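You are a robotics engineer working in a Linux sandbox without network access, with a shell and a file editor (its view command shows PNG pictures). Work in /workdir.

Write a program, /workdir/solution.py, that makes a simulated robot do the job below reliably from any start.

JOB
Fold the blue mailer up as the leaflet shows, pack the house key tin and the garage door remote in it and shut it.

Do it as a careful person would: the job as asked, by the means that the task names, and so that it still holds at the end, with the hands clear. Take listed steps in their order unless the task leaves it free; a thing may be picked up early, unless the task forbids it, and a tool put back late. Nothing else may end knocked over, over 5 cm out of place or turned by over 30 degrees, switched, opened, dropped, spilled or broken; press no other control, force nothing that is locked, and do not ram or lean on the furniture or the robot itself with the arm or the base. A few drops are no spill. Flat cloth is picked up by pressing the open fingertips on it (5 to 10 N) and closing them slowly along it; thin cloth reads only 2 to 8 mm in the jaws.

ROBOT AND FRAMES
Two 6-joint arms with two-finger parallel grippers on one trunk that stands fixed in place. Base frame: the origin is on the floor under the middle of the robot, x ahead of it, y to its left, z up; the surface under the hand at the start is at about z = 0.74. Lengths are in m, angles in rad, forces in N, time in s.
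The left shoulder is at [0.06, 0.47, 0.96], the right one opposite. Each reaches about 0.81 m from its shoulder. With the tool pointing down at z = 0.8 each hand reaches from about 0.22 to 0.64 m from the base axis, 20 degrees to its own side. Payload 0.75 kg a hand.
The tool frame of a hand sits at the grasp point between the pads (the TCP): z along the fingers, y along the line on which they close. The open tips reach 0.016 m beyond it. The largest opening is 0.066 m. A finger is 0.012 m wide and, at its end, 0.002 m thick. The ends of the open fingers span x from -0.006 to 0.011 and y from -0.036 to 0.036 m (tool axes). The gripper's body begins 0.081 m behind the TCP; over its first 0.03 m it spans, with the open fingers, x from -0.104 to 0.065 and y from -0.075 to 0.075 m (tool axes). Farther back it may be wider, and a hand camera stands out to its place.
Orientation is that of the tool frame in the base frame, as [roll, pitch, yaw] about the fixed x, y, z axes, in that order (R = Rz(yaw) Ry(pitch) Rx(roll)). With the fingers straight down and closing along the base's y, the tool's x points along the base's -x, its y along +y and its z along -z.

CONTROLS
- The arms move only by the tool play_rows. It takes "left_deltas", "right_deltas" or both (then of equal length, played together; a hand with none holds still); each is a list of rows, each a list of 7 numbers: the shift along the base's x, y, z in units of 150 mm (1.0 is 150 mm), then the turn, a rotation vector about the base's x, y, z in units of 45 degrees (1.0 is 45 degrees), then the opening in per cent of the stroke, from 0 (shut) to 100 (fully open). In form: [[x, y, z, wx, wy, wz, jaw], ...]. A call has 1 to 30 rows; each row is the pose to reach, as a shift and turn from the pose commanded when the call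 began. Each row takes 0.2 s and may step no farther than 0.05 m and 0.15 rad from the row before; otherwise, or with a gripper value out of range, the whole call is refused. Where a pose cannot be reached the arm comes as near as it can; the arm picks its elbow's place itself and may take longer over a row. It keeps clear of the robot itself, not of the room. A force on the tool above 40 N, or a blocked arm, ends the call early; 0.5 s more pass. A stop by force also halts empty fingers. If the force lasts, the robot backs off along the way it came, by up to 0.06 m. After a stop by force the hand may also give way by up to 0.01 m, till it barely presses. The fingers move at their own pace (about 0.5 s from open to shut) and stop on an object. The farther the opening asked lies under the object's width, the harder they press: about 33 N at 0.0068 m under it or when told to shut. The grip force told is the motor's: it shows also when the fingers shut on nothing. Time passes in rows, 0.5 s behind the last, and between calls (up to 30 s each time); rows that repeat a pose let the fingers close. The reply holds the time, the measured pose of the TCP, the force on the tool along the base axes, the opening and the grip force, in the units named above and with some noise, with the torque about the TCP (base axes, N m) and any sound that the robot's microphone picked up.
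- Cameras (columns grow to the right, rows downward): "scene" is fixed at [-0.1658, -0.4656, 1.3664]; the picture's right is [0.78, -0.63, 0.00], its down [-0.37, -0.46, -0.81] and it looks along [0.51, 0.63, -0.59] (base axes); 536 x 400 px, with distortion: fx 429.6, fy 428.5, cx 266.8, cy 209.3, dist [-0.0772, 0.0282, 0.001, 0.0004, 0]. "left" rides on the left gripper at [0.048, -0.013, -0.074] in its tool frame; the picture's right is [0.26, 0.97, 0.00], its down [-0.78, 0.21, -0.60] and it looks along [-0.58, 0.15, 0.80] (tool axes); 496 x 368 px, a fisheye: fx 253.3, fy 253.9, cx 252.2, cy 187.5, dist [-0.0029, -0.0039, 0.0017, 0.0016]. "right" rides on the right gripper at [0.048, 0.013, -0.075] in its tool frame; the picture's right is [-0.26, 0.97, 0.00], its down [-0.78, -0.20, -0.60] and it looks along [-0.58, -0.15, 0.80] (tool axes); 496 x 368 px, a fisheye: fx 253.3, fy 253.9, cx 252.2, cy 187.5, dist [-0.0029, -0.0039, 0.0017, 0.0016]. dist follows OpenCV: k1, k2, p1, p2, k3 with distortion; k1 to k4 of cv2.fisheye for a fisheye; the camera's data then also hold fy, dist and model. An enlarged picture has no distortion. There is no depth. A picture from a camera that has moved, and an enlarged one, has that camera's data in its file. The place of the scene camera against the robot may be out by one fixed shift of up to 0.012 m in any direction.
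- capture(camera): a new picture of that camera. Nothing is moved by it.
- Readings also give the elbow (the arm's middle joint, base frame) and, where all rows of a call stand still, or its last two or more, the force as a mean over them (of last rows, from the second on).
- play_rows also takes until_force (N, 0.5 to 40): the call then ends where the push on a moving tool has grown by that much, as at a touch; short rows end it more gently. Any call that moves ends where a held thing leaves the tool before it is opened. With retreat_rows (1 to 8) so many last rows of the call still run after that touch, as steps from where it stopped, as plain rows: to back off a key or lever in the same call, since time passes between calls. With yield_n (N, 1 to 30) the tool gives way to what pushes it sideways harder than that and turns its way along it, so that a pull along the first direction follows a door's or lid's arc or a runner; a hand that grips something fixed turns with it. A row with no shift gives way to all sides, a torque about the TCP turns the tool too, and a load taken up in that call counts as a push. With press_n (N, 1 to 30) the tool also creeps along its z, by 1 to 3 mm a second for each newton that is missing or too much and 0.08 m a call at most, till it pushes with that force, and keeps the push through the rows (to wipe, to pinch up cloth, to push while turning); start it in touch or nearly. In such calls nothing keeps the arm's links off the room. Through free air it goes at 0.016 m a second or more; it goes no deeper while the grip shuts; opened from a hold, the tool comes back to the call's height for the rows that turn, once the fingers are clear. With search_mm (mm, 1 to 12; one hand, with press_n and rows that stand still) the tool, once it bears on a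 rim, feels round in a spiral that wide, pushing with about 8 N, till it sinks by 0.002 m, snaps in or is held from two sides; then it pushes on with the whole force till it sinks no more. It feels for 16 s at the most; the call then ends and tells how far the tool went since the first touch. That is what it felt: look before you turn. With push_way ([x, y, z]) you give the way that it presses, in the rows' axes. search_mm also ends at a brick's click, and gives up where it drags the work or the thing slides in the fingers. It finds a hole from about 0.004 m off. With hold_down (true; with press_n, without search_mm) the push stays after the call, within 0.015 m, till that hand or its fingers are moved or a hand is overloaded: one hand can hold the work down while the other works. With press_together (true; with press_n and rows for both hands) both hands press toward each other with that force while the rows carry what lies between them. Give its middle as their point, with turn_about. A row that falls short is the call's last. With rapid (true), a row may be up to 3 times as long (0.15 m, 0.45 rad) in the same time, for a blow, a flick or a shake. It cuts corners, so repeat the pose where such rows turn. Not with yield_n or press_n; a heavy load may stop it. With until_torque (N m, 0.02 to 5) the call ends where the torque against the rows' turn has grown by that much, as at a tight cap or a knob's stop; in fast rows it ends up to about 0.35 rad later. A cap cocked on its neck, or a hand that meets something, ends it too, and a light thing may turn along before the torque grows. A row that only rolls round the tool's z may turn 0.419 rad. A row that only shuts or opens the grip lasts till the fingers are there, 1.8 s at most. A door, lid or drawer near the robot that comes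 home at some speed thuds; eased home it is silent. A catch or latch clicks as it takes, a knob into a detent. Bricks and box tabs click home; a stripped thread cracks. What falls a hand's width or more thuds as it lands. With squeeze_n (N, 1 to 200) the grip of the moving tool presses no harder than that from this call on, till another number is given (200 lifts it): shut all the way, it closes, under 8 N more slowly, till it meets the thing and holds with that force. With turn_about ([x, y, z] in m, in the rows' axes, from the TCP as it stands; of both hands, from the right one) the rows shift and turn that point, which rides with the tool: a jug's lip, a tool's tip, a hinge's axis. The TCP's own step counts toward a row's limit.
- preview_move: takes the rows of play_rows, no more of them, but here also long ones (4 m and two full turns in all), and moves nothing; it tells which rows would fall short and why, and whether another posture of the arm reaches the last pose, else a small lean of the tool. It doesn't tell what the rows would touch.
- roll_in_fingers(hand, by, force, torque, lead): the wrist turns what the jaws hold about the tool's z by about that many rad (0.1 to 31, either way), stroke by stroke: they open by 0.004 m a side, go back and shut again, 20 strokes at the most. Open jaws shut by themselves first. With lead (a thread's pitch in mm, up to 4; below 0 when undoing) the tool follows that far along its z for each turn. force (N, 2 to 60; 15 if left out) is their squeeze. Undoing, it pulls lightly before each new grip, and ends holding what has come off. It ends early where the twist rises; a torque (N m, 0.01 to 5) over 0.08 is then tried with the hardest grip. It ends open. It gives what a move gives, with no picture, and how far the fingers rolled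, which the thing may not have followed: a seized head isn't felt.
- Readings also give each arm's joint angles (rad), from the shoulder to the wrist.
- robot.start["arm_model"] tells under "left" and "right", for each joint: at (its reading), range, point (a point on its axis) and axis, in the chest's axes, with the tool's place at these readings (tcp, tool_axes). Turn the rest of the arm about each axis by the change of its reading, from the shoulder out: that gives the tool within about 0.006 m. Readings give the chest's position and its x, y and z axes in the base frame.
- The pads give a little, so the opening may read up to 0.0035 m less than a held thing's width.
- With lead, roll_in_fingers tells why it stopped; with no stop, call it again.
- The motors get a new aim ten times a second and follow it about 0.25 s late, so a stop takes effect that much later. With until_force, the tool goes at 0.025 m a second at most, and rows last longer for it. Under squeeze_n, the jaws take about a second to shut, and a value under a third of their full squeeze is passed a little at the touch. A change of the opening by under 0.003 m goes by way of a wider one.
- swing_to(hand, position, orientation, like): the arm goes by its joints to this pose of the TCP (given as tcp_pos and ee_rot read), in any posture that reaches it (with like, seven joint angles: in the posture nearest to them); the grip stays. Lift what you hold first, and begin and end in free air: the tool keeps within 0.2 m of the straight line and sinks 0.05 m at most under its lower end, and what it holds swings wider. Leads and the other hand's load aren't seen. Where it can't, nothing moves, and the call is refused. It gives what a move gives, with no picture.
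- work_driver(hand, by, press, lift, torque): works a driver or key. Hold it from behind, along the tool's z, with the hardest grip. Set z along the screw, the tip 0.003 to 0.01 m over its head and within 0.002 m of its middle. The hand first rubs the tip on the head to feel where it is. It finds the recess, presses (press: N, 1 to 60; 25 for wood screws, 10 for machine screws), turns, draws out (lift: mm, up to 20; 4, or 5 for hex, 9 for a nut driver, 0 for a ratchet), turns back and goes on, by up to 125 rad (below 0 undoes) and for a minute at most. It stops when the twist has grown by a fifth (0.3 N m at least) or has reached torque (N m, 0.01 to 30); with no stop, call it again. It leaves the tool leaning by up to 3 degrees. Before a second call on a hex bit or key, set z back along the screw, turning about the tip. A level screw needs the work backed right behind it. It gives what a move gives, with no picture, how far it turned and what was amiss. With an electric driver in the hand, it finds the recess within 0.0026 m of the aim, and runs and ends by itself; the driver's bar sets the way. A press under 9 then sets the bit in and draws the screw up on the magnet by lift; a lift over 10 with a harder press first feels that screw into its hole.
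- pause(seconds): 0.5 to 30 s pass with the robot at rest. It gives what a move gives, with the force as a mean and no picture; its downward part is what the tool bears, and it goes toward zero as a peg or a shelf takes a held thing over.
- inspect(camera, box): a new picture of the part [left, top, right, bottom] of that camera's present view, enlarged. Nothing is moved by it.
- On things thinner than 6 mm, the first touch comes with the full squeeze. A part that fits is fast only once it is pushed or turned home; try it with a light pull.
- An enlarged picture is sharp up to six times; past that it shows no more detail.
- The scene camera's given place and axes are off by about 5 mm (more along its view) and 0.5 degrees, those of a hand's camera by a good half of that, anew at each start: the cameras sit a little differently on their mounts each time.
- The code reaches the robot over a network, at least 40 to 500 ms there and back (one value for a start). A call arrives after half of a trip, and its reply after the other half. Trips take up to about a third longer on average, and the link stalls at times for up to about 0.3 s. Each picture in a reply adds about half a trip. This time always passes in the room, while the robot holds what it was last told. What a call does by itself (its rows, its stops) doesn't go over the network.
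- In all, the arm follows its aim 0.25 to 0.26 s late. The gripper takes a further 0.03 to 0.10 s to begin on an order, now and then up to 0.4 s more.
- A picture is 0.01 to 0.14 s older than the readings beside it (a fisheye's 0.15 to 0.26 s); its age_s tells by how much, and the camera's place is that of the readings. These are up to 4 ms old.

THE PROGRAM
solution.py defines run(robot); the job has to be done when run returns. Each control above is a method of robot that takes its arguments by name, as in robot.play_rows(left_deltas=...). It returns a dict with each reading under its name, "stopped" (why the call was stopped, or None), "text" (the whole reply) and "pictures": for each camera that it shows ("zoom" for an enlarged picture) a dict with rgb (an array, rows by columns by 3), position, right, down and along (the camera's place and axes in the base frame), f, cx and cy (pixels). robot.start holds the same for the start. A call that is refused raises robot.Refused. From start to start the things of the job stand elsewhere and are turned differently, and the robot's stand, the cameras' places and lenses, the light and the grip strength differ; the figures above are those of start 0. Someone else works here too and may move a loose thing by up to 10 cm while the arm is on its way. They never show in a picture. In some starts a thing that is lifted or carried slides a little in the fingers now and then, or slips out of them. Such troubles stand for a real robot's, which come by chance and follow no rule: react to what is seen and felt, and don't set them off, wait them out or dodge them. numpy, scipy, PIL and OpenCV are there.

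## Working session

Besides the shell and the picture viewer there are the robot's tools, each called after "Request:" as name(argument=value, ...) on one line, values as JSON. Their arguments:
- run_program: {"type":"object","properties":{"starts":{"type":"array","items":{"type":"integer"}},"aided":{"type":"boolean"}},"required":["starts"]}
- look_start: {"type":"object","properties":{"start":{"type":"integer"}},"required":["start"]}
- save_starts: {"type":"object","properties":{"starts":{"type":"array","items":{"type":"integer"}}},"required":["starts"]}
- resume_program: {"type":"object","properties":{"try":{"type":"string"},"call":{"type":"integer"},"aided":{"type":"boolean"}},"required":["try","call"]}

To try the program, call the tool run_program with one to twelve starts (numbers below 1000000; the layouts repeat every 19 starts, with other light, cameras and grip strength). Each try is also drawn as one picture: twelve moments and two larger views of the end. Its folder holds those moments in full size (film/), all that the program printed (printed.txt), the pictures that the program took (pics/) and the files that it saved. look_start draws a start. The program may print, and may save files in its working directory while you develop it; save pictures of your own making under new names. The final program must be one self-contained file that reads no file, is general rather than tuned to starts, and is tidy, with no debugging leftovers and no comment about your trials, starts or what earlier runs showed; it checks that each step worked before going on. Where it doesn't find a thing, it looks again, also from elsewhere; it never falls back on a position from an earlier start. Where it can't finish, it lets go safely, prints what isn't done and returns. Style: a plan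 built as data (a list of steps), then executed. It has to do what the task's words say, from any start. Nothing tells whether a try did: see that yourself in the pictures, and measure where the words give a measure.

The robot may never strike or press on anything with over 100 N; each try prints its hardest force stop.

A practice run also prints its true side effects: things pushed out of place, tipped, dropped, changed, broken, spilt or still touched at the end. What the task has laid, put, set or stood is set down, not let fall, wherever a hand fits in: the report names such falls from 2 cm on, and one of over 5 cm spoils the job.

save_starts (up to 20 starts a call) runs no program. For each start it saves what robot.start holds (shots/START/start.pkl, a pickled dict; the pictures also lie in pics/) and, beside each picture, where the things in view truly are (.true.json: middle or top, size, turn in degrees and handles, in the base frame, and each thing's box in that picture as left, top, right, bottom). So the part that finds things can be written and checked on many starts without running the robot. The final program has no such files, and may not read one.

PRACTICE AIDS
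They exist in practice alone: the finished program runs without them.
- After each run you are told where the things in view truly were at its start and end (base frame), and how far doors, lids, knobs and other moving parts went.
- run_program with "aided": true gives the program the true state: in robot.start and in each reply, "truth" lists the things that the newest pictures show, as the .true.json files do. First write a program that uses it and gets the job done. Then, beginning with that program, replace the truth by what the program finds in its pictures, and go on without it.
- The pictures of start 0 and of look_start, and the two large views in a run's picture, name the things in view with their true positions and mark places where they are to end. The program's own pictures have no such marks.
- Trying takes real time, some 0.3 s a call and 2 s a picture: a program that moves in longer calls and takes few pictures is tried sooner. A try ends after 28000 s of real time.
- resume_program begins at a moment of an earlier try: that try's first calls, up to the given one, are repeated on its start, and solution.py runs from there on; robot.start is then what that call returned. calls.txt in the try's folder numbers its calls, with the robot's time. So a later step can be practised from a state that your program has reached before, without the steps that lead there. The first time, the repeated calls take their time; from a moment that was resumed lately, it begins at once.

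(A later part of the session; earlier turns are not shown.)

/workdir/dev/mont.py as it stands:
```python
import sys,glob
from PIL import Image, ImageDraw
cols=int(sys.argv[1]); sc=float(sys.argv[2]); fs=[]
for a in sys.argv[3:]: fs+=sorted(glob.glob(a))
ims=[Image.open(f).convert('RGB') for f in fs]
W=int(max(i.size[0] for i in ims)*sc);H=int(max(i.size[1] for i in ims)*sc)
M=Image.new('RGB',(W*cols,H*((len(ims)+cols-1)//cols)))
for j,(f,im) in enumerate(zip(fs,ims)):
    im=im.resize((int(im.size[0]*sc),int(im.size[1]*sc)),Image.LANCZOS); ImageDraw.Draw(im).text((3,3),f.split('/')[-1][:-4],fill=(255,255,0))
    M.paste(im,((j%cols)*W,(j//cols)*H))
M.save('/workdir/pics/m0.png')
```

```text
truly, parts that move: blue mailer right back ear turns from 90 (shut) to 0 (open) degrees: 0 at the start, -51.5 to 172 on the way, 89.4 at the end; blue mailer right wall top turns from 90 (shut) to 0 (open) degrees: -0 at the start, -0 to 94.2 on the way, 92.6 at the end; blue mailer right outer wall turns from 90 (shut) to 0 (open) degrees: -0 at the start, -0.1 to 90.6 on the way, 89.5 at the end; blue mailer right inner wall turns from 90 (shut) to 0 (open) degrees: -0 at the start, -0 to 112.3 on the way, 86.7 at the end; blue mailer right lid wing turns from 90 (shut) to 0 (open) degrees: 0 at the start, -0.8 to 172 on the way, 103.2 at the end; blue mailer right front ear turns from 90 (shut) to 0 (open) degrees: -0 at the start, -21.9 to 151.3 on the way, 89.4 at the end; blue mailer back wall turns from 90 (shut) to 0 (open) degrees: -0 at the start, -0.1 to 154.8 on the way, 90.8 at the end; blue mailer lid turns from 90 (shut) to 0 (open) degrees: -0 at the start, -106.5 to 94.2 on the way, 92.1 at the end

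start 115: the program ran to its end; ended at 787 s after 443 calls; force stops 0; side effects: none; picture: runs/084_start115/film.png
truly, at the start (base frame, m): blue mailer middle [0.414, 0.057, 0.742], turned -152.0 degrees; house key tin middle [0.474, 0.298, 0.748], turned 161.0 degrees; blue mailer inside top [0.416, 0.053, 0.743], turned -152.0 degrees; garage door remote middle [0.366, -0.28, 0.748], turned -38.0 degrees; blue mailer front wall middle [0.379, 0.123, 0.742], turned to -0.0 degrees (shut 90.0, open 0.0); blue mailer left front ear middle [0.468, 0.169, 0.742], turned to -0.0 degrees (shut 90.0, open 0.0); blue mailer right front ear middle [0.291, 0.075, 0.742], turned to -0.0 degrees (shut 90.0, open 0.0); blue mailer left outer wall middle [0.514, 0.109, 0.742], turned to -0.0 degrees (shut 90.0, open 0.0); blue mailer left wall top middle [0.542, 0.124, 0.742], turned to -0.0 degrees (shut 90.0, open 0.0); blue mailer right outer wall middle [0.315, 0.004, 0.742], turned to -0.1 degrees (shut 90.0, open 0.0); blue mailer right inner wall middle [0.258, -0.026, 0.742], turned to -0.0 degrees (shut 90.0, open 0.0); blue mailer left inner wall middle [0.57, 0.139, 0.742], turned to -0.0 degrees (shut 90.0, open 0.0); blue mailer right wall top middle [0.286, -0.011, 0.742], turned to -0.0 degrees (shut 90.0, open 0.0); blue mailer right back ear middle [0.36, -0.055, 0.742], turned to -0.0 degrees (shut 90.0, open 0.0); blue mailer back wall middle [0.449, -0.01, 0.742], turned to -0.1 degrees (shut 90.0, open 0.0); blue mailer left back ear middle [0.537, 0.038, 0.742], turned to 0.0 degrees (shut 90.0, open 0.0)
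truly, at the end (base frame, m): blue mailer middle [0.399, 0.013, 0.741], turned -99.0 degrees; house key tin middle [0.393, 0.01, 0.751], turned 81.0 degrees; blue mailer inside top [0.403, 0.012, 0.743], turned -99.0 degrees; garage door remote middle [0.388, 0.004, 0.767], turned 80.0 degrees; blue mailer right wall top middle [0.386, -0.066, 0.8], turned to 90.3 degrees (shut 90.0, open 0.0); blue mailer right outer wall middle [0.386, -0.07, 0.771], turned to 89.5 degrees (shut 90.0, open 0.0); blue mailer right front ear middle [0.36, -0.062, 0.769], turned to 89.4 degrees (shut 90.0, open 0.0); blue mailer left wall top middle [0.411, 0.092, 0.8], turned to 90.4 degrees (shut 90.0, open 0.0); blue mailer right inner wall middle [0.387, -0.062, 0.771], turned to 89.0 degrees (shut 90.0, open 0.0); blue mailer right lid wing middle [0.39, -0.054, 0.777], turned to 103.2 degrees (shut 90.0, open 0.0); blue mailer right back ear middle [0.412, -0.07, 0.768], turned to 89.4 degrees (shut 90.0, open 0.0); blue mailer left outer wall middle [0.412, 0.095, 0.771], turned to 89.5 degrees (shut 90.0, open 0.0); blue mailer left inner wall middle [0.411, 0.088, 0.771], turned to 88.9 degrees (shut 90.0, open 0.0); blue mailer left lid wing middle [0.411, 0.079, 0.777], turned to 103.3 degrees (shut 90.0, open 0.0); blue mailer left front ear middle [0.385, 0.096, 0.769], turned to 89.4 degrees (shut 90.0, open 0.0); blue mailer lid middle [0.399, 0.013, 0.797], turned to 91.6 degrees (shut 90.0, open 0.0)
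truly, parts that move: blue mailer front wall turns from 90 (shut) to 0 (open) degrees: -0 at the start, -1.3 to 157.6 on the way, 89.1 at the end; blue mailer left front ear turns from 90 (shut) to 0 (open) degrees: -0 at the start, -88.5 to 147.9 on the way, 89.4 at the end; blue mailer right front ear turns from 90 (shut) to 0 (open) degrees: -0 at the start, -66.7 to 149.8 on the way, 89.4 at the end; blue mailer left outer wall turns from 90 (shut) to 0 (open) degrees: -0 at the start, -1.2 to 90.6 on the way, 89.5 at the end; blue mailer left wall top turns from 90 (shut) to 0 (open) degrees: -0 at the start, -0 to 95.7 on the way, 90.4 at the end; blue mailer right outer wall turns from 90 (shut) to 0 (open) degrees: -0.1 at the start, -0.1 to 90.6 on the way, 89.5 at the end; blue mailer right inner wall turns from 90 (shut) to 0 (open) degrees: -0 at the start, -0 to 112.2 on the way, 89 at the end; blue mailer left inner wall turns from 90 (shut) to 0 (open) degrees: -0 at the start, -0 to 111.5 on the way, 88.9 at the end

start 116: the program ran to its end; ended at 821 s after 457 calls; force stops 0; side effects: none; picture: runs/084_start116/film.png
truly, at the start (base frame, m): blue mailer middle [0.394, 0.107, 0.741], turned -54.0 degrees; house key tin middle [0.391, 0.442, 0.748], turned -40.0 degrees; blue mailer inside top [0.397, 0.109, 0.743], turned -54.0 degrees; garage door remote middle [0.477, -0.296, 0.748], turned 120.0 degrees; blue mailer right front ear middle [0.392, -0.017, 0.741], turned to -0.0 degrees (shut 90.0, open 0.0); blue mailer left back ear middle [0.395, 0.231, 0.741], turned to 0.0 degrees (shut 90.0, open 0.0); blue mailer left outer wall middle [0.328, 0.198, 0.741], turned to -0.0 degrees (shut 90.0, open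 0.0); blue mailer left wall top middle [0.309, 0.224, 0.741], turned to -0.0 degrees (shut 90.0, open 0.0); blue mailer left inner wall middle [0.29, 0.25, 0.741], turned to -0.0 degrees (shut 90.0, open 0.0); blue mailer front wall middle [0.333, 0.063, 0.741], turned to 0.0 degrees (shut 90.0, open 0.0); blue mailer right outer wall middle [0.46, 0.016, 0.741], turned to -0.0 degrees (shut 90.0, open 0.0); blue mailer right wall top middle [0.479, -0.01, 0.741], turned to -0.0 degrees (shut 90.0, open 0.0); blue mailer back wall middle [0.455, 0.151, 0.741], turned to -0.0 degrees (shut 90.0, open 0.0); blue mailer left front ear middle [0.275, 0.144, 0.741], turned to -0.0 degrees (shut 90.0, open 0.0); blue mailer left lid wing middle [0.46, 0.27, 0.741], turned to 0.0 degrees (shut 90.0, open 0.0); blue mailer right inner wall middle [0.497, -0.036, 0.741], turned to -0.0 degrees (shut 90.0, open 0.0)
truly, at the end (base frame, m): blue mailer middle [0.404, 0.018, 0.741], turned -99.0 degrees; house key tin middle [0.401, 0.012, 0.751], turned -98.0 degrees; blue mailer inside top [0.408, 0.017, 0.743], turned -99.0 degrees; garage door remote middle [0.403, 0.011, 0.767], turned -100.0 degrees; blue mailer right wall top middle [0.392, -0.061, 0.799], turned to 92.8 degrees (shut 90.0, open 0.0); blue mailer right front ear middle [0.366, -0.057, 0.769], turned to 89.4 degrees (shut 90.0, open 0.0); blue mailer right outer wall middle [0.392, -0.065, 0.771], turned to 89.5 degrees (shut 90.0, open 0.0); blue mailer right inner wall middle [0.393, -0.057, 0.771], turned to 86.5 degrees (shut 90.0, open 0.0); blue mailer right lid wing middle [0.396, -0.049, 0.777], turned to 103.2 degrees (shut 90.0, open 0.0); blue mailer left wall top middle [0.417, 0.097, 0.799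], turned to 92.7 degrees (shut 90.0, open 0.0); blue mailer right back ear middle [0.418, -0.065, 0.769], turned to 89.4 degrees (shut 90.0, open 0.0); blue mailer left outer wall middle [0.417, 0.101, 0.771], turned to 89.5 degrees (shut 90.0, open 0.0); blue mailer left front ear middle [0.39, 0.101, 0.769], turned to 89.4 degrees (shut 90.0, open 0.0); blue mailer left inner wall middle [0.416, 0.094, 0.771], turned to 86.6 degrees (shut 90.0, open 0.0); blue mailer left lid wing middle [0.417, 0.084, 0.777], turned to 103.3 degrees (shut 90.0, open 0.0); blue mailer lid middle [0.405, 0.018, 0.797], turned to 92.2 degrees (shut 90.0, open 0.0)
truly, parts that move: blue mailer right front ear turns from 90 (shut) to 0 (open) degrees: -0 at the start, -91.7 to 150.5 on the way, 89.4 at the end; blue mailer left back ear turns from 90 (shut) to 0 (open) degrees: 0 at the start, -55.7 to 172 on the way, 89.4 at the end; blue mailer left outer wall turns from 90 (shut) to 0 (open) degrees: -0 at the start, -0 to 90.6 on the way, 89.5 at the end; blue mailer left wall top turns from 90 (shut) to 0 (open) degrees: -0 at the start, -0 to 97.6 on the way, 92.7 at the end; blue mailer left inner wall turns from 90 (shut) to 0 (open) degrees: -0 at the start, -0 to 111.3 on the way, 86.6 at the end; blue mailer front wall turns from 90 (shut) to 0 (open) degrees: 0 at the start, -1.2 to 154.2 on the way, 89.1 at the end; blue mailer right outer wall turns from 90 (shut) to 0 (open) degrees: -0 at the start, -1.8 to 90.6 on the way, 89.5 at the end; blue mailer right wall top turns from 90 (shut) to 0 (open) degrees: -0 at the start, -0.2 to 97.4 on the way, 92.8 at the end

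start 117: the program ran to its end; ended at 980 s after 459 calls; force stops 0; side effects: none; picture: runs/084_start117/film.png
truly, at the start (base frame, m): blue mailer middle [0.362, 0.052, 0.741], turned -116.0 degrees; house key tin middle [0.369, 0.321, 0.748], turned -155.0 degrees; blue mailer inside top [0.366, 0.05, 0.743], turned -116.0 degrees; garage door remote middle [0.376, -0.262, 0.748], turned 91.0 degrees; blue mailer left front ear middle [0.34, 0.174, 0.741], turned to -0.0 degrees (shut 90.0, open 0.0); blue mailer left wall top middle [0.426, 0.182, 0.741], turned to -0.0 degrees (shut 90.0, open 0.0); blue mailer left outer wall middle [0.412, 0.153, 0.741], turned to -0.0 degrees (shut 90.0, open 0.0); blue mailer left inner wall middle [0.44, 0.21, 0.741], turned to -0.0 degrees (shut 90.0, open 0.0); blue mailer front wall middle [0.295, 0.085, 0.741], turned to 0.0 degrees (shut 90.0, open 0.0); blue mailer left back ear middle [0.473, 0.109, 0.741], turned to 0.0 degrees (shut 90.0, open 0.0); blue mailer right wall top middle [0.298, -0.078, 0.741], turned to -0.0 degrees (shut 90.0, open 0.0); blue mailer right outer wall middle [0.313, -0.049, 0.741], turned to -0.0 degrees (shut 90.0, open 0.0); blue mailer right inner wall middle [0.284, -0.106, 0.741], turned to -0.0 degrees (shut 90.0, open 0.0); blue mailer right front ear middle [0.252, -0.005, 0.741], turned to -0.0 degrees (shut 90.0, open 0.0); blue mailer back wall middle [0.43, 0.018, 0.741], turned to -0.0 degrees (shut 90.0, open 0.0); blue mailer right back ear middle [0.384, -0.07, 0.741], turned to 0.0 degrees (shut 90.0, open 0.0)
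truly, at the end (base frame, m): blue mailer middle [0.392, 0.021, 0.741], turned -95.0 degrees; house key tin middle [0.388, 0.014, 0.751], turned 87.0 degrees; blue mailer inside top [0.396, 0.02, 0.743], turned -95.0 degrees; garage door remote middle [0.389, 0.007, 0.767], turned 86.0 degrees; blue mailer right wall top middle [0.385, -0.059, 0.8], turned to 89.1 degrees (shut 90.0, open 0.0); blue mailer right front ear middle [0.359, -0.057, 0.769], turned to 89.4 degrees (shut 90.0, open 0.0); blue mailer right outer wall middle [0.385, -0.063, 0.771], turned to 89.5 degrees (shut 90.0, open 0.0); blue mailer left wall top middle [0.399, 0.101, 0.8], turned to 89.4 degrees (shut 90.0, open 0.0); blue mailer right inner wall middle [0.386, -0.056, 0.771], turned to 90.2 degrees (shut 90.0, open 0.0); blue mailer right lid wing middle [0.388, -0.047, 0.777], turned to 103.2 degrees (shut 90.0, open 0.0); blue mailer right back ear middle [0.411, -0.061, 0.768], turned to 89.4 degrees (shut 90.0, open 0.0); blue mailer left outer wall middle [0.399, 0.104, 0.771], turned to 89.5 degrees (shut 90.0, open 0.0); blue mailer left inner wall middle [0.398, 0.097, 0.771], turned to 89.9 degrees (shut 90.0, open 0.0); blue mailer left front ear middle [0.372, 0.103, 0.769], turned to 89.4 degrees (shut 90.0, open 0.0); blue mailer left lid wing middle [0.399, 0.087, 0.777], turned to 103.3 degrees (shut 90.0, open 0.0); blue mailer lid middle [0.392, 0.021, 0.797], turned to 91.6 degrees (shut 90.0, open 0.0)
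truly, parts that move: blue mailer left front ear turns from 90 (shut) to 0 (open) degrees: -0 at the start, -89.8 to 147.7 on the way, 89.4 at the end; blue mailer left wall top turns from 90 (shut) to 0 (open) degrees: -0 at the start, -0 to 95.9 on the way, 89.4 at the end; blue mailer left outer wall turns from 90 (shut) to 0 (open) degrees: -0 at the start, -2.1 to 90.6 on the way, 89.5 at the end; blue mailer left inner wall turns from 90 (shut) to 0 (open) degrees: -0 at the start, -0 to 112.6 on the way, 89.9 at the end; blue mailer front wall turns from 90 (shut) to 0 (open) degrees: 0 at the start, -0.1 to 154.2 on the way, 89.1 at the end; blue mailer left back ear turns from 90 (shut) to 0 (open) degrees: 0 at the start, -51.6 to 172 on the way, 89.4 at the end; blue mailer right wall top turns from 90 (shut) to 0 (open) degrees: -0 at the start, -0 to 95 on the way, 89.1 at the end; blue mailer right outer wall turns from 90 (shut) to 0 (open) degrees: -0 at the start, -0 to 90.6 on the way, 89.5 at the end

start 118: the program ran to its end; ended at 880 s after 468 calls; force stops 0; side effects: none; picture: runs/084_start118/film.png
truly, at the start (base frame, m): blue mailer middle [0.388, -0.001, 0.742], turned -45.0 degrees; house key tin middle [0.447, 0.299, 0.748], turned 156.0 degrees; blue mailer inside top [0.391, 0.002, 0.743], turned -45.0 degrees; garage door remote middle [0.399, -0.26, 0.748], turned -177.0 degrees; blue mailer left back ear middle [0.371, 0.122, 0.742], turned to 0.0 degrees (shut 90.0, open 0.0); blue mailer left inner wall middle [0.264, 0.125, 0.742], turned to -0.0 degrees (shut 90.0, open 0.0); blue mailer left wall top middle [0.287, 0.102, 0.742], turned to -0.0 degrees (shut 90.0, open 0.0); blue mailer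 left outer wall middle [0.309, 0.079, 0.742], turned to -0.0 degrees (shut 90.0, open 0.0); blue mailer right front ear middle [0.406, -0.124, 0.742], turned to -0.0 degrees (shut 90.0, open 0.0); blue mailer left lid wing middle [0.429, 0.17, 0.742], turned to -0.0 degrees (shut 90.0, open 0.0); blue mailer front wall middle [0.335, -0.054, 0.742], turned to -0.0 degrees (shut 90.0, open 0.0); blue mailer left front ear middle [0.265, 0.018, 0.742], turned to -0.0 degrees (shut 90.0, open 0.0); blue mailer back wall middle [0.442, 0.052, 0.742], turned to -0.0 degrees (shut 90.0, open 0.0); blue mailer right outer wall middle [0.467, -0.081, 0.742], turned to -0.0 degrees (shut 90.0, open 0.0); blue mailer lid middle [0.495, 0.104, 0.742], turned to -0.0 degrees (shut 90.0, open 0.0); blue mailer right wall top middle [0.49, -0.104, 0.742], turned to -0.0 degrees (shut 90.0, open 0.0)
truly, at the end (base frame, m): blue mailer middle [0.4, 0.017, 0.741], turned -94.0 degrees; house key tin middle [0.397, 0.013, 0.751], turned 88.0 degrees; blue mailer inside top [0.404, 0.017, 0.743], turned -94.0 degrees; garage door remote middle [0.394, 0.01, 0.767], turned -94.0 degrees; blue mailer right wall top middle [0.394, -0.063, 0.799], turned to 91.4 degrees (shut 90.0, open 0.0); blue mailer right front ear middle [0.368, -0.061, 0.769], turned to 89.4 degrees (shut 90.0, open 0.0); blue mailer right outer wall middle [0.394, -0.066, 0.771], turned to 89.5 degrees (shut 90.0, open 0.0); blue mailer left wall top middle [0.406, 0.097, 0.799], turned to 91.4 degrees (shut 90.0, open 0.0); blue mailer right inner wall middle [0.395, -0.059, 0.771], turned to 87.9 degrees (shut 90.0, open 0.0); blue mailer right lid wing middle [0.397, -0.05, 0.777], turned to 103.2 degrees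 (shut 90.0, open 0.0); blue mailer right back ear middle [0.42, -0.065, 0.768], turned to 89.4 degrees (shut 90.0, open 0.0); blue mailer left outer wall middle [0.406, 0.1, 0.771], turned to 89.5 degrees (shut 90.0, open 0.0); blue mailer left inner wall middle [0.406, 0.093, 0.771], turned to 87.9 degrees (shut 90.0, open 0.0); blue mailer left lid wing middle [0.407, 0.084, 0.777], turned to 103.2 degrees (shut 90.0, open 0.0); blue mailer left front ear middle [0.379, 0.099, 0.769], turned to 89.4 degrees (shut 90.0, open 0.0); blue mailer lid middle [0.4, 0.017, 0.797], turned to 91.6 degrees (shut 90.0, open 0.0)
truly, parts that move: blue mailer left back ear turns from 90 (shut) to 0 (open) degrees: 0 at the start, -41 to 172 on the way, 89.4 at the end; blue mailer left inner wall turns from 90 (shut) to 0 (open) degrees: -0 at the start, -0 to 111.1 on the way, 87.9 at the end; blue mailer left wall top turns from 90 (shut) to 0 (open) degrees: -0 at the start, -0 to 94.3 on the way, 91.4 at the end; blue mailer left outer wall turns from 90 (shut) to 0 (open) degrees: -0 at the start, -2.1 to 90.6 on the way, 89.5 at the end; blue mailer right front ear turns from 90 (shut) to 0 (open) degrees: -0 at the start, -32.2 to 152.4 on the way, 89.4 at the end; blue mailer left lid wing turns from 90 (shut) to 0 (open) degrees: -0 at the start, -1.4 to 172 on the way, 103.2 at the end; blue mailer front wall turns from 90 (shut) to 0 (open) degrees: -0 at the start, -1.2 to 148.2 on the way, 89.1 at the end; blue mailer left front ear turns from 90 (shut) to 0 (open) degrees: -0 at the start, -90.5 to 148.2 on the way, 89.4 at the end

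start 119: the program ran to its end; ended at 901 s after 460 calls; force stops 0; side effects: none; picture: runs/084_start119/film.png
truly, at the start (base frame, m): blue mailer middle [0.311, 0.112, 0.741], turned -76.0 degrees; house key tin middle [0.419, 0.461, 0.748], turned 177.0 degrees; blue mailer inside top [0.315, 0.113, 0.743], turned -76.0 degrees; garage door remote middle [0.348, -0.242, 0.748], turned 40.0 degrees; blue mailer right front ear middle [0.264, -0.003, 0.741], turned to -0.0 degrees (shut 90.0, open 0.0); blue mailer right outer wall middle [0.338, 0.003, 0.741], turned to -0.0 degrees (shut 90.0, open 0.0); blue mailer right wall top middle [0.346, -0.029, 0.741], turned to -0.0 degrees (shut 90.0, open 0.0); blue mailer right inner wall middle [0.354, -0.059, 0.741], turned to -0.0 degrees (shut 90.0, open 0.0); blue mailer front wall middle [0.238, 0.093, 0.741], turned to 0.0 degrees (shut 90.0, open 0.0); blue mailer right back ear middle [0.407, 0.033, 0.741], turned to 0.0 degrees (shut 90.0, open 0.0); blue mailer back wall middle [0.384, 0.13, 0.741], turned to -0.0 degrees (shut 90.0, open 0.0); blue mailer right lid wing middle [0.478, 0.058, 0.741], turned to 0.0 degrees (shut 90.0, open 0.0); blue mailer left front ear middle [0.215, 0.19, 0.741], turned to -0.0 degrees (shut 90.0, open 0.0); blue mailer lid middle [0.456, 0.148, 0.741], turned to -0.0 degrees (shut 90.0, open 0.0); blue mailer left outer wall middle [0.283, 0.221, 0.741], turned to -0.0 degrees (shut 90.0, open 0.0); blue mailer left back ear middle [0.358, 0.227, 0.741], turned to 0.0 degrees (shut 90.0, open 0.0)
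truly, at the end (base frame, m): blue mailer middle [0.391, 0.02, 0.741], turned -97.0 degrees; house key tin middle [0.389, 0.018, 0.751], turned 83.0 degrees; blue mailer inside top [0.395, 0.019, 0.743], turned -97.0 degrees; garage door remote middle [0.388, 0.011, 0.767], turned 83.0 degrees; blue mailer right wall top middle [0.381, -0.06, 0.8], turned to 89.3 degrees (shut 90.0, open 0.0); blue mailer right front ear middle [0.354, -0.057, 0.769], turned to 89.4 degrees (shut 90.0, open 0.0); blue mailer right outer wall middle [0.38, -0.063, 0.771], turned to 89.5 degrees (shut 90.0, open 0.0); blue mailer right inner wall middle [0.381, -0.056, 0.771], turned to 90.0 degrees (shut 90.0, open 0.0); blue mailer right lid wing middle [0.384, -0.047, 0.777], turned to 103.2 degrees (shut 90.0, open 0.0); blue mailer right back ear middle [0.406, -0.063, 0.769], turned to 89.4 degrees (shut 90.0, open 0.0); blue mailer left wall top middle [0.401, 0.099, 0.8], turned to 89.4 degrees (shut 90.0, open 0.0); blue mailer left outer wall middle [0.401, 0.102, 0.771], turned to 89.5 degrees (shut 90.0, open 0.0); blue mailer left inner wall middle [0.4, 0.095, 0.771], turned to 89.9 degrees (shut 90.0, open 0.0); blue mailer left front ear middle [0.374, 0.102, 0.769], turned to 89.4 degrees (shut 90.0, open 0.0); blue mailer left lid wing middle [0.401, 0.086, 0.777], turned to 103.3 degrees (shut 90.0, open 0.0); blue mailer lid middle [0.391, 0.019, 0.797], turned to 91.9 degrees (shut 90.0, open 0.0)
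truly, parts that move: blue mailer right front ear turns from 90 (shut) to 0 (open) degrees: -0 at the start, -66 to 149 on the way, 89.4 at the end; blue mailer right outer wall turns from 90 (shut) to 0 (open) degrees: -0 at the start, -0.1 to 90.6 on the way, 89.5 at the end; blue mailer right wall top turns from 90 (shut) to 0 (open) degrees: -0 at the start, -0.5 to 94.8 on the way, 89.3 at the end; blue mailer right inner wall turns from 90 (shut) to 0 (open) degrees: -0 at the start, -0 to 110.1 on the way, 90 at the end; blue mailer front wall turns from 90 (shut) to 0 (open) degrees: 0 at the start, -2.1 to 157.5 on the way, 89.1 at the end; blue mailer right back ear turns from 90 (shut) to 0 (open) degrees: 0 at the start, -50.8 to 172 on the way, 89.4 at the end; blue mailer back wall turns from 90 (shut) to 0 (open) degrees: -0 at the start, -0.9 to 154.6 on the way, 91.1 at the end; blue mailer right lid wing turns from 90 (shut) to 0 (open) degrees: 0 at the start, -0.3 to 172 on the way, 103.2 at the end

start 120: the program ran to its end; ended at 778 s after 456 calls; force stops 0; side effects: none; picture: runs/084_start120/film.png
truly, at the start (base frame, m): blue mailer middle [0.411, 0.11, 0.741], turned -69.0 degrees; house key tin middle [0.483, 0.463, 0.748], turned 179.0 degrees; blue mailer inside top [0.415, 0.111, 0.743], turned -69.0 degrees; garage door remote middle [0.527, -0.255, 0.748], turned 33.0 degrees; blue mailer left back ear middle [0.445, 0.23, 0.741], turned to 0.0 degrees (shut 90.0, open 0.0); blue mailer left lid wing middle [0.517, 0.25, 0.741], turned to 0.0 degrees (shut 90.0, open 0.0); blue mailer left wall top middle [0.36, 0.245, 0.741], turned to -0.0 degrees (shut 90.0, open 0.0); blue mailer left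 inner wall middle [0.348, 0.275, 0.741], turned to -0.0 degrees (shut 90.0, open 0.0); blue mailer left outer wall middle [0.371, 0.215, 0.741], turned to -0.0 degrees (shut 90.0, open 0.0); blue mailer back wall middle [0.482, 0.137, 0.741], turned to -0.0 degrees (shut 90.0, open 0.0); blue mailer lid middle [0.551, 0.163, 0.741], turned to -0.0 degrees (shut 90.0, open 0.0); blue mailer left front ear middle [0.307, 0.177, 0.741], turned to -0.0 degrees (shut 90.0, open 0.0); blue mailer tuck flap middle [0.616, 0.188, 0.741], turned to -0.0 degrees (shut 90.0, open 0.0); blue mailer front wall middle [0.341, 0.083, 0.741], turned to 0.0 degrees (shut 90.0, open 0.0); blue mailer right lid wing middle [0.584, 0.076, 0.741], turned to 0.0 degrees (shut 90.0, open 0.0); blue mailer right back ear middle [0.516, 0.043, 0.741], turned to 0.0 degrees (shut 90.0, open 0.0)
truly, at the end (base frame, m): blue mailer middle [0.389, 0.016, 0.741], turned -97.0 degrees; house key tin middle [0.385, 0.011, 0.751], turned 82.0 degrees; blue mailer inside top [0.393, 0.016, 0.743], turned -97.0 degrees; garage door remote middle [0.381, 0.007, 0.767], turned 83.0 degrees; blue mailer right wall top middle [0.379, -0.063, 0.8], turned to 84.4 degrees (shut 90.0, open 0.0); blue mailer right front ear middle [0.352, -0.06, 0.769], turned to 89.4 degrees (shut 90.0, open 0.0); blue mailer right outer wall middle [0.378, -0.067, 0.771], turned to 89.5 degrees (shut 90.0, open 0.0); blue mailer right inner wall middle [0.379, -0.059, 0.772], turned to 94.8 degrees (shut 90.0, open 0.0); blue mailer right lid wing middle [0.383, -0.051, 0.777], turned to 103.2 degrees (shut 90.0, open 0.0); blue mailer left wall top middle [0.399, 0.096, 0.799], turned to 91.1 degrees (shut 90.0, open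 0.0); blue mailer right back ear middle [0.405, -0.066, 0.769], turned to 89.4 degrees (shut 90.0, open 0.0); blue mailer left outer wall middle [0.399, 0.099, 0.771], turned to 89.5 degrees (shut 90.0, open 0.0); blue mailer left inner wall middle [0.398, 0.092, 0.771], turned to 88.2 degrees (shut 90.0, open 0.0); blue mailer left front ear middle [0.372, 0.099, 0.769], turned to 89.4 degrees (shut 90.0, open 0.0); blue mailer left lid wing middle [0.399, 0.083, 0.777], turned to 103.3 degrees (shut 90.0, open 0.0); blue mailer lid middle [0.39, 0.016, 0.797], turned to 92.2 degrees (shut 90.0, open 0.0)
truly, parts that move: blue mailer left back ear turns from 90 (shut) to 0 (open) degrees: 0 at the start, -32.7 to 172 on the way, 89.4 at the end; blue mailer left lid wing turns from 90 (shut) to 0 (open) degrees: 0 at the start, -0.1 to 172 on the way, 103.3 at the end; blue mailer left wall top turns from 90 (shut) to 0 (open) degrees: -0 at the start, -0 to 91.3 on the way, 91.1 at the end; blue mailer left inner wall turns from 90 (shut) to 0 (open) degrees: -0 at the start, -0 to 110.8 on the way, 88.2 at the end; blue mailer left outer wall turns from 90 (shut) to 0 (open) degrees: -0 at the start, -0 to 90.6 on the way, 89.5 at the end; blue mailer back wall turns from 90 (shut) to 0 (open) degrees: -0 at the start, -0.7 to 150 on the way, 90.8 at the end; blue mailer lid turns from 90 (shut) to 0 (open) degrees: -0 at the start, -103.4 to 96 on the way, 92.2 at the end; blue mailer left front ear turns from 90 (shut) to 0 (open) degrees: -0 at the start, -53.8 to 151.1 on the way, 89.4 at the end

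start 121: the program ran to its end; ended at 814 s after 474 calls; force stops 0; side effects: none; picture: runs/084_start121/film.png
truly, at the start (base frame, m): blue mailer middle [0.357, 0.106, 0.742], turned -113.0 degrees; house key tin middle [0.491, 0.293, 0.75], turned -102.0 degrees; blue mailer inside top [0.361, 0.104, 0.743], turned -113.0 degrees; garage door remote middle [0.457, -0.238, 0.748], turned 4.0 degrees; blue mailer left inner wall middle [0.427, 0.268, 0.742], turned to -0.0 degrees (shut 90.0, open 0.0); blue mailer left wall top middle [0.415, 0.239, 0.742], turned to -0.0 degrees (shut 90.0, open 0.0); blue mailer left outer wall middle [0.402, 0.209, 0.742], turned to 0.0 degrees (shut 90.0, open 0.0); blue mailer right back ear middle [0.386, -0.015, 0.741], turned to 0.0 degrees (shut 90.0, open 0.0); blue mailer right wall top middle [0.3, -0.028, 0.742], turned to -0.0 degrees (shut 90.0, open 0.0); blue mailer right outer wall middle [0.313, 0.002, 0.742], turned to -0.0 degrees (shut 90.0, open 0.0); blue mailer right inner wall middle [0.288, -0.056, 0.742], turned to -0.0 degrees (shut 90.0, open 0.0); blue mailer left front ear middle [0.329, 0.227, 0.742], turned to -0.0 degrees (shut 90.0, open 0.0); blue mailer left back ear middle [0.465, 0.168, 0.741], turned to 0.0 degrees (shut 90.0, open 0.0); blue mailer right lid wing middle [0.458, -0.039, 0.741], turned to 0.0 degrees (shut 90.0, open 0.0); blue mailer right front ear middle [0.25, 0.043, 0.742], turned to -0.0 degrees (shut 90.0, open 0.0); blue mailer back wall middle [0.427, 0.076, 0.741], turned to 0.0 degrees (shut 90.0, open 0.0)
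truly, at the end (base frame, m): blue mailer middle [0.391, 0.013, 0.741], turned -95.0 degrees; house key tin middle [0.387, 0.009, 0.751], turned -94.0 degrees; blue mailer inside top [0.395, 0.013, 0.743], turned -95.0 degrees; garage door remote middle [0.383, 0.004, 0.767], turned 85.0 degrees; blue mailer right wall top middle [0.384, -0.067, 0.8], turned to 90.0 degrees (shut 90.0, open 0.0); blue mailer right front ear middle [0.357, -0.064, 0.769], turned to 89.4 degrees (shut 90.0, open 0.0); blue mailer right outer wall middle [0.384, -0.07, 0.771], turned to 89.5 degrees (shut 90.0, open 0.0); blue mailer right inner wall middle [0.384, -0.063, 0.771], turned to 89.3 degrees (shut 90.0, open 0.0); blue mailer left wall top middle [0.398, 0.093, 0.799], turned to 90.8 degrees (shut 90.0, open 0.0); blue mailer right lid wing middle [0.387, -0.054, 0.777], turned to 103.2 degrees (shut 90.0, open 0.0); blue mailer right back ear middle [0.41, -0.069, 0.768], turned to 89.4 degrees (shut 90.0, open 0.0); blue mailer left outer wall middle [0.398, 0.096, 0.771], turned to 89.5 degrees (shut 90.0, open 0.0); blue mailer left inner wall middle [0.398, 0.089, 0.771], turned to 88.5 degrees (shut 90.0, open 0.0); blue mailer left front ear middle [0.371, 0.095, 0.769], turned to 89.4 degrees (shut 90.0, open 0.0); blue mailer left lid wing middle [0.398, 0.08, 0.777], turned to 103.3 degrees (shut 90.0, open 0.0); blue mailer lid middle [0.391, 0.013, 0.797], turned to 91.6 degrees (shut 90.0, open 0.0)
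truly, parts that move: blue mailer left inner wall turns from 90 (shut) to 0 (open) degrees: -0 at the start, -0 to 110.3 on the way, 88.5 at the end; blue mailer left wall top turns from 90 (shut) to 0 (open) degrees: -0 at the start, -0.1 to 92.1 on the way, 90.8 at the end; blue mailer left outer wall turns from 90 (shut) to 0 (open) degrees: 0 at the start, 0 to 90.6 on the way, 89.5 at the end; blue mailer right back ear turns from 90 (shut) to 0 (open) degrees: 0 at the start, -50.9 to 172 on the way, 89.4 at the end; blue mailer right wall top turns from 90 (shut) to 0 (open) degrees: -0 at the start, -0 to 90.7 on the way, 90 at the end; blue mailer right outer wall turns from 90 (shut) to 0 (open) degrees: -0 at the start, -2.4 to 90.6 on the way, 89.5 at the end; blue mailer right inner wall turns from 90 (shut) to 0 (open) degrees: -0 at the start, -0 to 111.8 on the way, 89.3 at the end; blue mailer left front ear turns from 90 (shut) to 0 (open) degrees: -0 at the start, -33.1 to 150.6 on the way, 89.4 at the end

start 122: the program ran to its end; ended at 983 s after 487 calls; force stops 0; side effects: none; picture: runs/084_start122/film.png
truly, at the start (base frame, m): blue mailer middle [0.422, 0.102, 0.741], turned -66.0 degrees; house key tin middle [0.505, 0.338, 0.748], turned 42.0 degrees; blue mailer inside top [0.426, 0.104, 0.743], turned -66.0 degrees; garage door remote middle [0.447, -0.245, 0.748], turned 59.0 degrees; blue mailer left wall top middle [0.363, 0.235, 0.741], turned to -0.0 degrees (shut 90.0, open 0.0); blue mailer left inner wall middle [0.351, 0.264, 0.741], turned to -0.0 degrees (shut 90.0, open 0.0); blue mailer left outer wall middle [0.377, 0.205, 0.741], turned to -0.0 degrees (shut 90.0, open 0.0);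 blue mailer left front ear middle [0.314, 0.164, 0.741], turned to -0.0 degrees (shut 90.0, open 0.0); blue mailer left back ear middle [0.449, 0.224, 0.741], turned to 0.0 degrees (shut 90.0, open 0.0); blue mailer front wall middle [0.354, 0.072, 0.741], turned to 0.0 degrees (shut 90.0, open 0.0); blue mailer left lid wing middle [0.521, 0.248, 0.741], turned to 0.0 degrees (shut 90.0, open 0.0); blue mailer right front ear middle [0.395, -0.019, 0.741], turned to -0.0 degrees (shut 90.0, open 0.0); blue mailer back wall middle [0.491, 0.133, 0.741], turned to -0.0 degrees (shut 90.0, open 0.0); blue mailer lid middle [0.559, 0.163, 0.741], turned to -0.0 degrees (shut 90.0, open 0.0); blue mailer right outer wall middle [0.468, 0.0, 0.741], turned to -0.0 degrees (shut 90.0, open 0.0); blue mailer right wall top middle [0.481, -0.03, 0.741], turned to -0.0 degrees (shut 90.0, open 0.0)
truly, at the end (base frame, m): blue mailer middle [0.388, 0.01, 0.741], turned -92.0 degrees; house key tin middle [0.384, 0.006, 0.751], turned -92.0 degrees; blue mailer inside top [0.392, 0.01, 0.743], turned -92.0 degrees; garage door remote middle [0.381, -0.001, 0.767], turned 87.0 degrees; blue mailer right wall top middle [0.385, -0.07, 0.8], turned to 89.8 degrees (shut 90.0, open 0.0); blue mailer right front ear middle [0.358, -0.069, 0.769], turned to 89.4 degrees (shut 90.0, open 0.0); blue mailer right outer wall middle [0.384, -0.073, 0.771], turned to 89.5 degrees (shut 90.0, open 0.0); blue mailer right inner wall middle [0.385, -0.066, 0.771], turned to 89.5 degrees (shut 90.0, open 0.0); blue mailer right lid wing middle [0.387, -0.057, 0.777], turned to 103.2 degrees (shut 90.0, open 0.0); blue mailer left wall top middle [0.391, 0.09, 0.8], turned to 90.2 degrees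 (shut 90.0, open 0.0); blue mailer right back ear middle [0.411, -0.071, 0.769], turned to 89.4 degrees (shut 90.0, open 0.0); blue mailer left outer wall middle [0.391, 0.094, 0.771], turned to 89.5 degrees (shut 90.0, open 0.0); blue mailer left inner wall middle [0.391, 0.087, 0.771], turned to 89.0 degrees (shut 90.0, open 0.0); blue mailer left lid wing middle [0.392, 0.077, 0.777], turned to 103.3 degrees (shut 90.0, open 0.0); blue mailer left front ear middle [0.364, 0.091, 0.769], turned to 89.4 degrees (shut 90.0, open 0.0); blue mailer lid middle [0.388, 0.01, 0.797], turned to 92.2 degrees (shut 90.0, open 0.0)
truly, parts that move: blue mailer left wall top turns from 90 (shut) to 0 (open) degrees: -0 at the start, -0 to 92 on the way, 90.2 at the end; blue mailer left inner wall turns from 90 (shut) to 0 (open) degrees: -0 at the start, -0 to 112.4 on the way, 89 at the end; blue mailer left outer wall turns from 90 (shut) to 0 (open) degrees: -0 at the start, -0 to 90.6 on the way, 89.5 at the end; blue mailer left front ear turns from 90 (shut) to 0 (open) degrees: -0 at the start, -67.1 to 145.9 on the way, 89.4 at the end; blue mailer left back ear turns from 90 (shut) to 0 (open) degrees: 0 at the start, -51.5 to 172 on the way, 89.4 at the end; blue mailer front wall turns from 90 (shut) to 0 (open) degrees: 0 at the start, -1.4 to 157.8 on the way, 89.7 at the end; blue mailer left lid wing turns from 90 (shut) to 0 (open) degrees: 0 at the start, -0.6 to 172 on the way, 103.3 at the end; blue mailer right front ear turns from 90 (shut) to 0 (open) degrees: -0 at the start, -84.8 to 149.2 on the way, 89.4 at the end

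start 123: the program ran to its end; ended at 890 s after 459 calls; force stops 0; side effects: none; picture: runs/084_start123/film.png
truly, at the start (base frame, m): blue mailer middle [0.345, 0.101, 0.741], turned -62.0 degrees; house key tin middle [0.365, 0.396, 0.748], turned -152.0 degrees; blue mailer inside top [0.348, 0.103, 0.743], turned -62.0 degrees; garage door remote middle [0.459, -0.233, 0.748], turned -95.0 degrees; blue mailer right front ear middle [0.327, -0.022, 0.741], turned to -0.0 degrees (shut 90.0, open 0.0); blue mailer right wall top middle [0.414, -0.027, 0.741], turned to -0.0 degrees (shut 90.0, open 0.0); blue mailer right inner wall middle [0.429, -0.054, 0.741], turned to -0.0 degrees (shut 90.0, open 0.0); blue mailer right outer wall middle [0.398, 0.002, 0.741], turned to -0.0 degrees (shut 90.0, open 0.0); blue mailer front wall middle [0.279, 0.065, 0.741], turned to 0.0 degrees (shut 90.0, open 0.0); blue mailer right back ear middle [0.457, 0.048, 0.741], turned to 0.0 degrees (shut 90.0, open 0.0); blue mailer left lid wing middle [0.432, 0.253, 0.741], turned to 0.0 degrees (shut 90.0, open 0.0); blue mailer back wall middle [0.412, 0.137, 0.741], turned to -0.0 degrees (shut 90.0, open 0.0); blue mailer left back ear middle [0.363, 0.224, 0.741], turned to 0.0 degrees (shut 90.0, open 0.0); blue mailer right lid wing middle [0.52, 0.09, 0.741], turned to 0.0 degrees (shut 90.0, open 0.0); blue mailer left inner wall middle [0.261, 0.256, 0.741], turned to -0.0 degrees (shut 90.0, open 0.0); blue mailer left front ear middle [0.232, 0.154, 0.741], turned to -0.0 degrees (shut 90.0, open 0.0)
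truly, at the end (base frame, m): blue mailer middle [0.395, 0.012, 0.741], turned -97.0 degrees; house key tin middle [0.391, 0.009, 0.751], turned 85.0 degrees; blue mailer inside top [0.399, 0.012, 0.743], turned -97.0 degrees; garage door remote middle [0.386, 0.0, 0.767], turned -96.0 degrees; blue mailer right wall top middle [0.386, -0.068, 0.8], turned to 89.2 degrees (shut 90.0, open 0.0); blue mailer right front ear middle [0.359, -0.065, 0.769], turned to 89.4 degrees (shut 90.0, open 0.0); blue mailer right outer wall middle [0.386, -0.071, 0.771], turned to 89.5 degrees (shut 90.0, open 0.0); blue mailer left wall top middle [0.404, 0.092, 0.8], turned to 89.7 degrees (shut 90.0, open 0.0); blue mailer right inner wall middle [0.386, -0.064, 0.771], turned to 90.1 degrees (shut 90.0, open 0.0); blue mailer right lid wing middle [0.389, -0.055, 0.777], turned to 103.2 degrees (shut 90.0, open 0.0); blue mailer right back ear middle [0.412, -0.071, 0.769], turned to 89.4 degrees (shut 90.0, open 0.0); blue mailer left outer wall middle [0.405, 0.095, 0.771], turned to 89.5 degrees (shut 90.0, open 0.0); blue mailer left inner wall middle [0.404, 0.088, 0.771], turned to 89.6 degrees (shut 90.0, open 0.0); blue mailer left lid wing middle [0.405, 0.079, 0.777], turned to 103.2 degrees (shut 90.0, open 0.0); blue mailer left front ear middle [0.378, 0.095, 0.769], turned to 89.4 degrees (shut 90.0, open 0.0); blue mailer lid middle [0.396, 0.012, 0.797], turned to 91.8 degrees (shut 90.0, open 0.0)
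truly, parts that move: blue mailer right front ear turns from 90 (shut) to 0 (open) degrees: -0 at the start, -35 to 152.1 on the way, 89.4 at the end; blue mailer right wall top turns from 90 (shut) to 0 (open) degrees: -0 at the start, -0.5 to 89.7 on the way, 89.2 at the end; blue mailer right inner wall turns from 90 (shut) to 0 (open) degrees: -0 at the start, -0 to 110.7 on the way, 90.1 at the end; blue mailer right outer wall turns from 90 (shut) to 0 (open) degrees: -0 at the start, -0 to 90.6 on the way, 89.5 at the end; blue mailer front wall turns from 90 (shut) to 0 (open) degrees: 0 at the start, -1.2 to 148.9 on the way, 89.1 at the end; blue mailer right back ear turns from 90 (shut) to 0 (open) degrees: 0 at the start, -49.8 to 172 on the way, 89.4 at the end; blue mailer left lid wing turns from 90 (shut) to 0 (open) degrees: 0 at the start, 0 to 172 on the way, 103.2 at the end; blue mailer back wall turns from 90 (shut) to 0 (open) degrees: -0 at the start, -0.2 to 154.3 on the way, 91.1 at the end
```

```bash
cd /workdir; wc -c runs/084_*/printed.txt; ls runs/084_start112 runs/084_start112/film; python3 -c "
from PIL import Image; print(Image.open('runs/084_start112/film.png').size)"
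```

```text
0 runs/084_start112/printed.txt
0 runs/084_start113/printed.txt
0 runs/084_start114/printed.txt
0 runs/084_start115/printed.txt
0 runs/084_start116/printed.txt
0 runs/084_start117/printed.txt
0 runs/084_start118/printed.txt
0 runs/084_start119/printed.txt
0 runs/084_start120/printed.txt
0 runs/084_start121/printed.txt
0 runs/084_start122/printed.txt
0 runs/084_start123/printed.txt
0 total
runs/084_start112:
calls.txt
film
film.png
pics
printed.txt
solution.py

runs/084_start112/film:
00_0s.png
01_30s.png
02_81s.png
03_107s.png
04_138s.png
05_199s.png
06_269s.png
07_376s.png
08_466s.png
09_575s.png
10_789s.png
11_869s.png
(1280, 1000)
```

View /workdir/runs/084_start112/film.png

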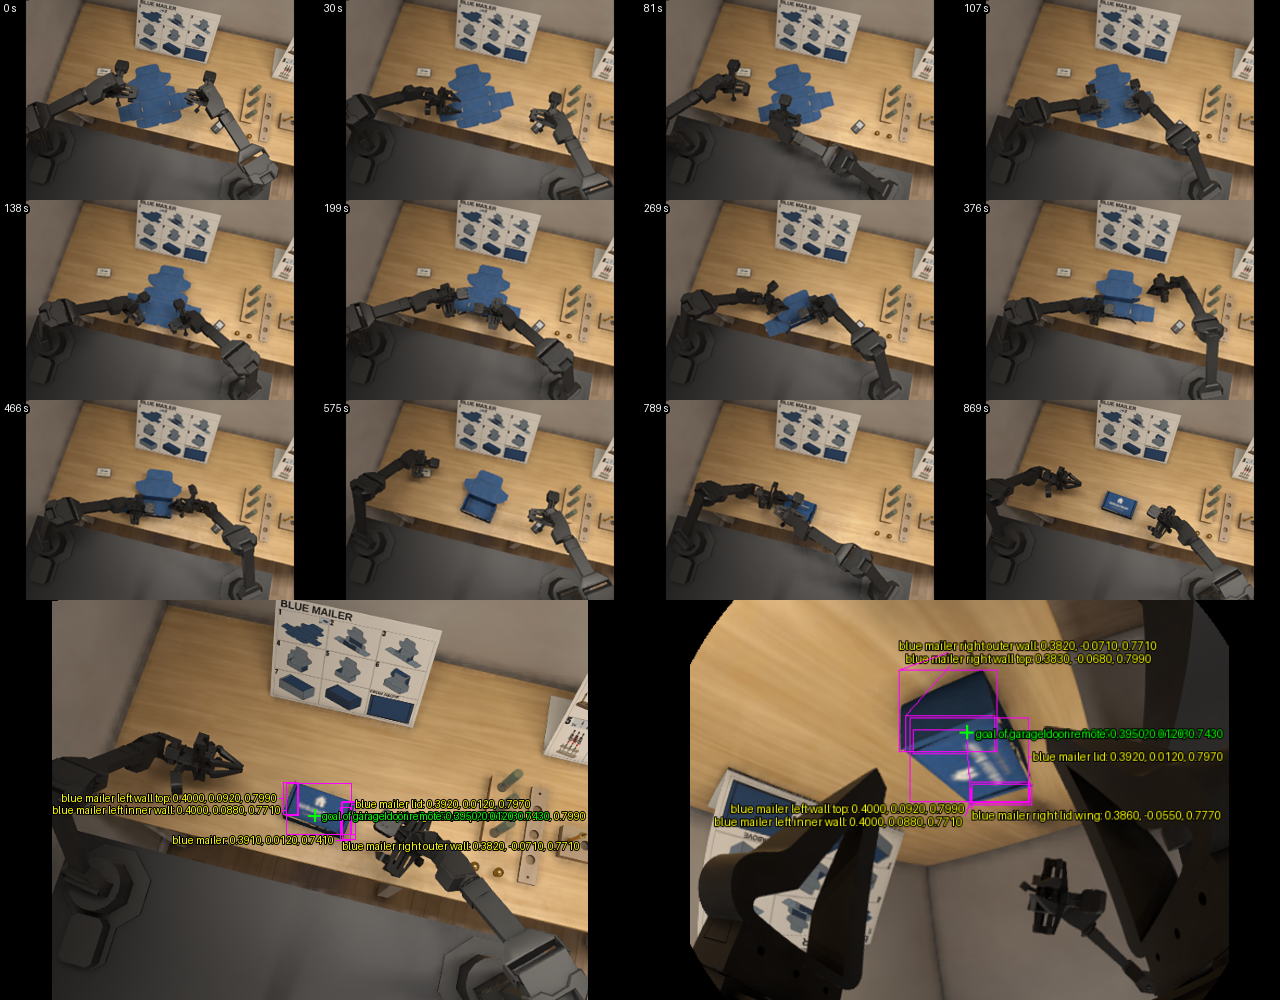

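```bash
cd /workdir && python3 dev/mont.py 4 0.7 $(for d in runs/084_*; do ls $d/pics/*_right.png | tail -1; done); cmp solution.py final_084.py && echo same; grep -nE "open\(|pickle|truth|import |print\(" solution.py
```

```text
same
7:from contextlib import suppress
9:import cv2
10:import numpy as np
11:from scipy.ndimage import map_coordinates
12:from scipy.spatial.transform import Rotation
1539:                print("Could not %s: %s" % (title, trouble))
1542:            print("Not done:", "; ".join(entry[0] for entry in PLAN[index:]))
```

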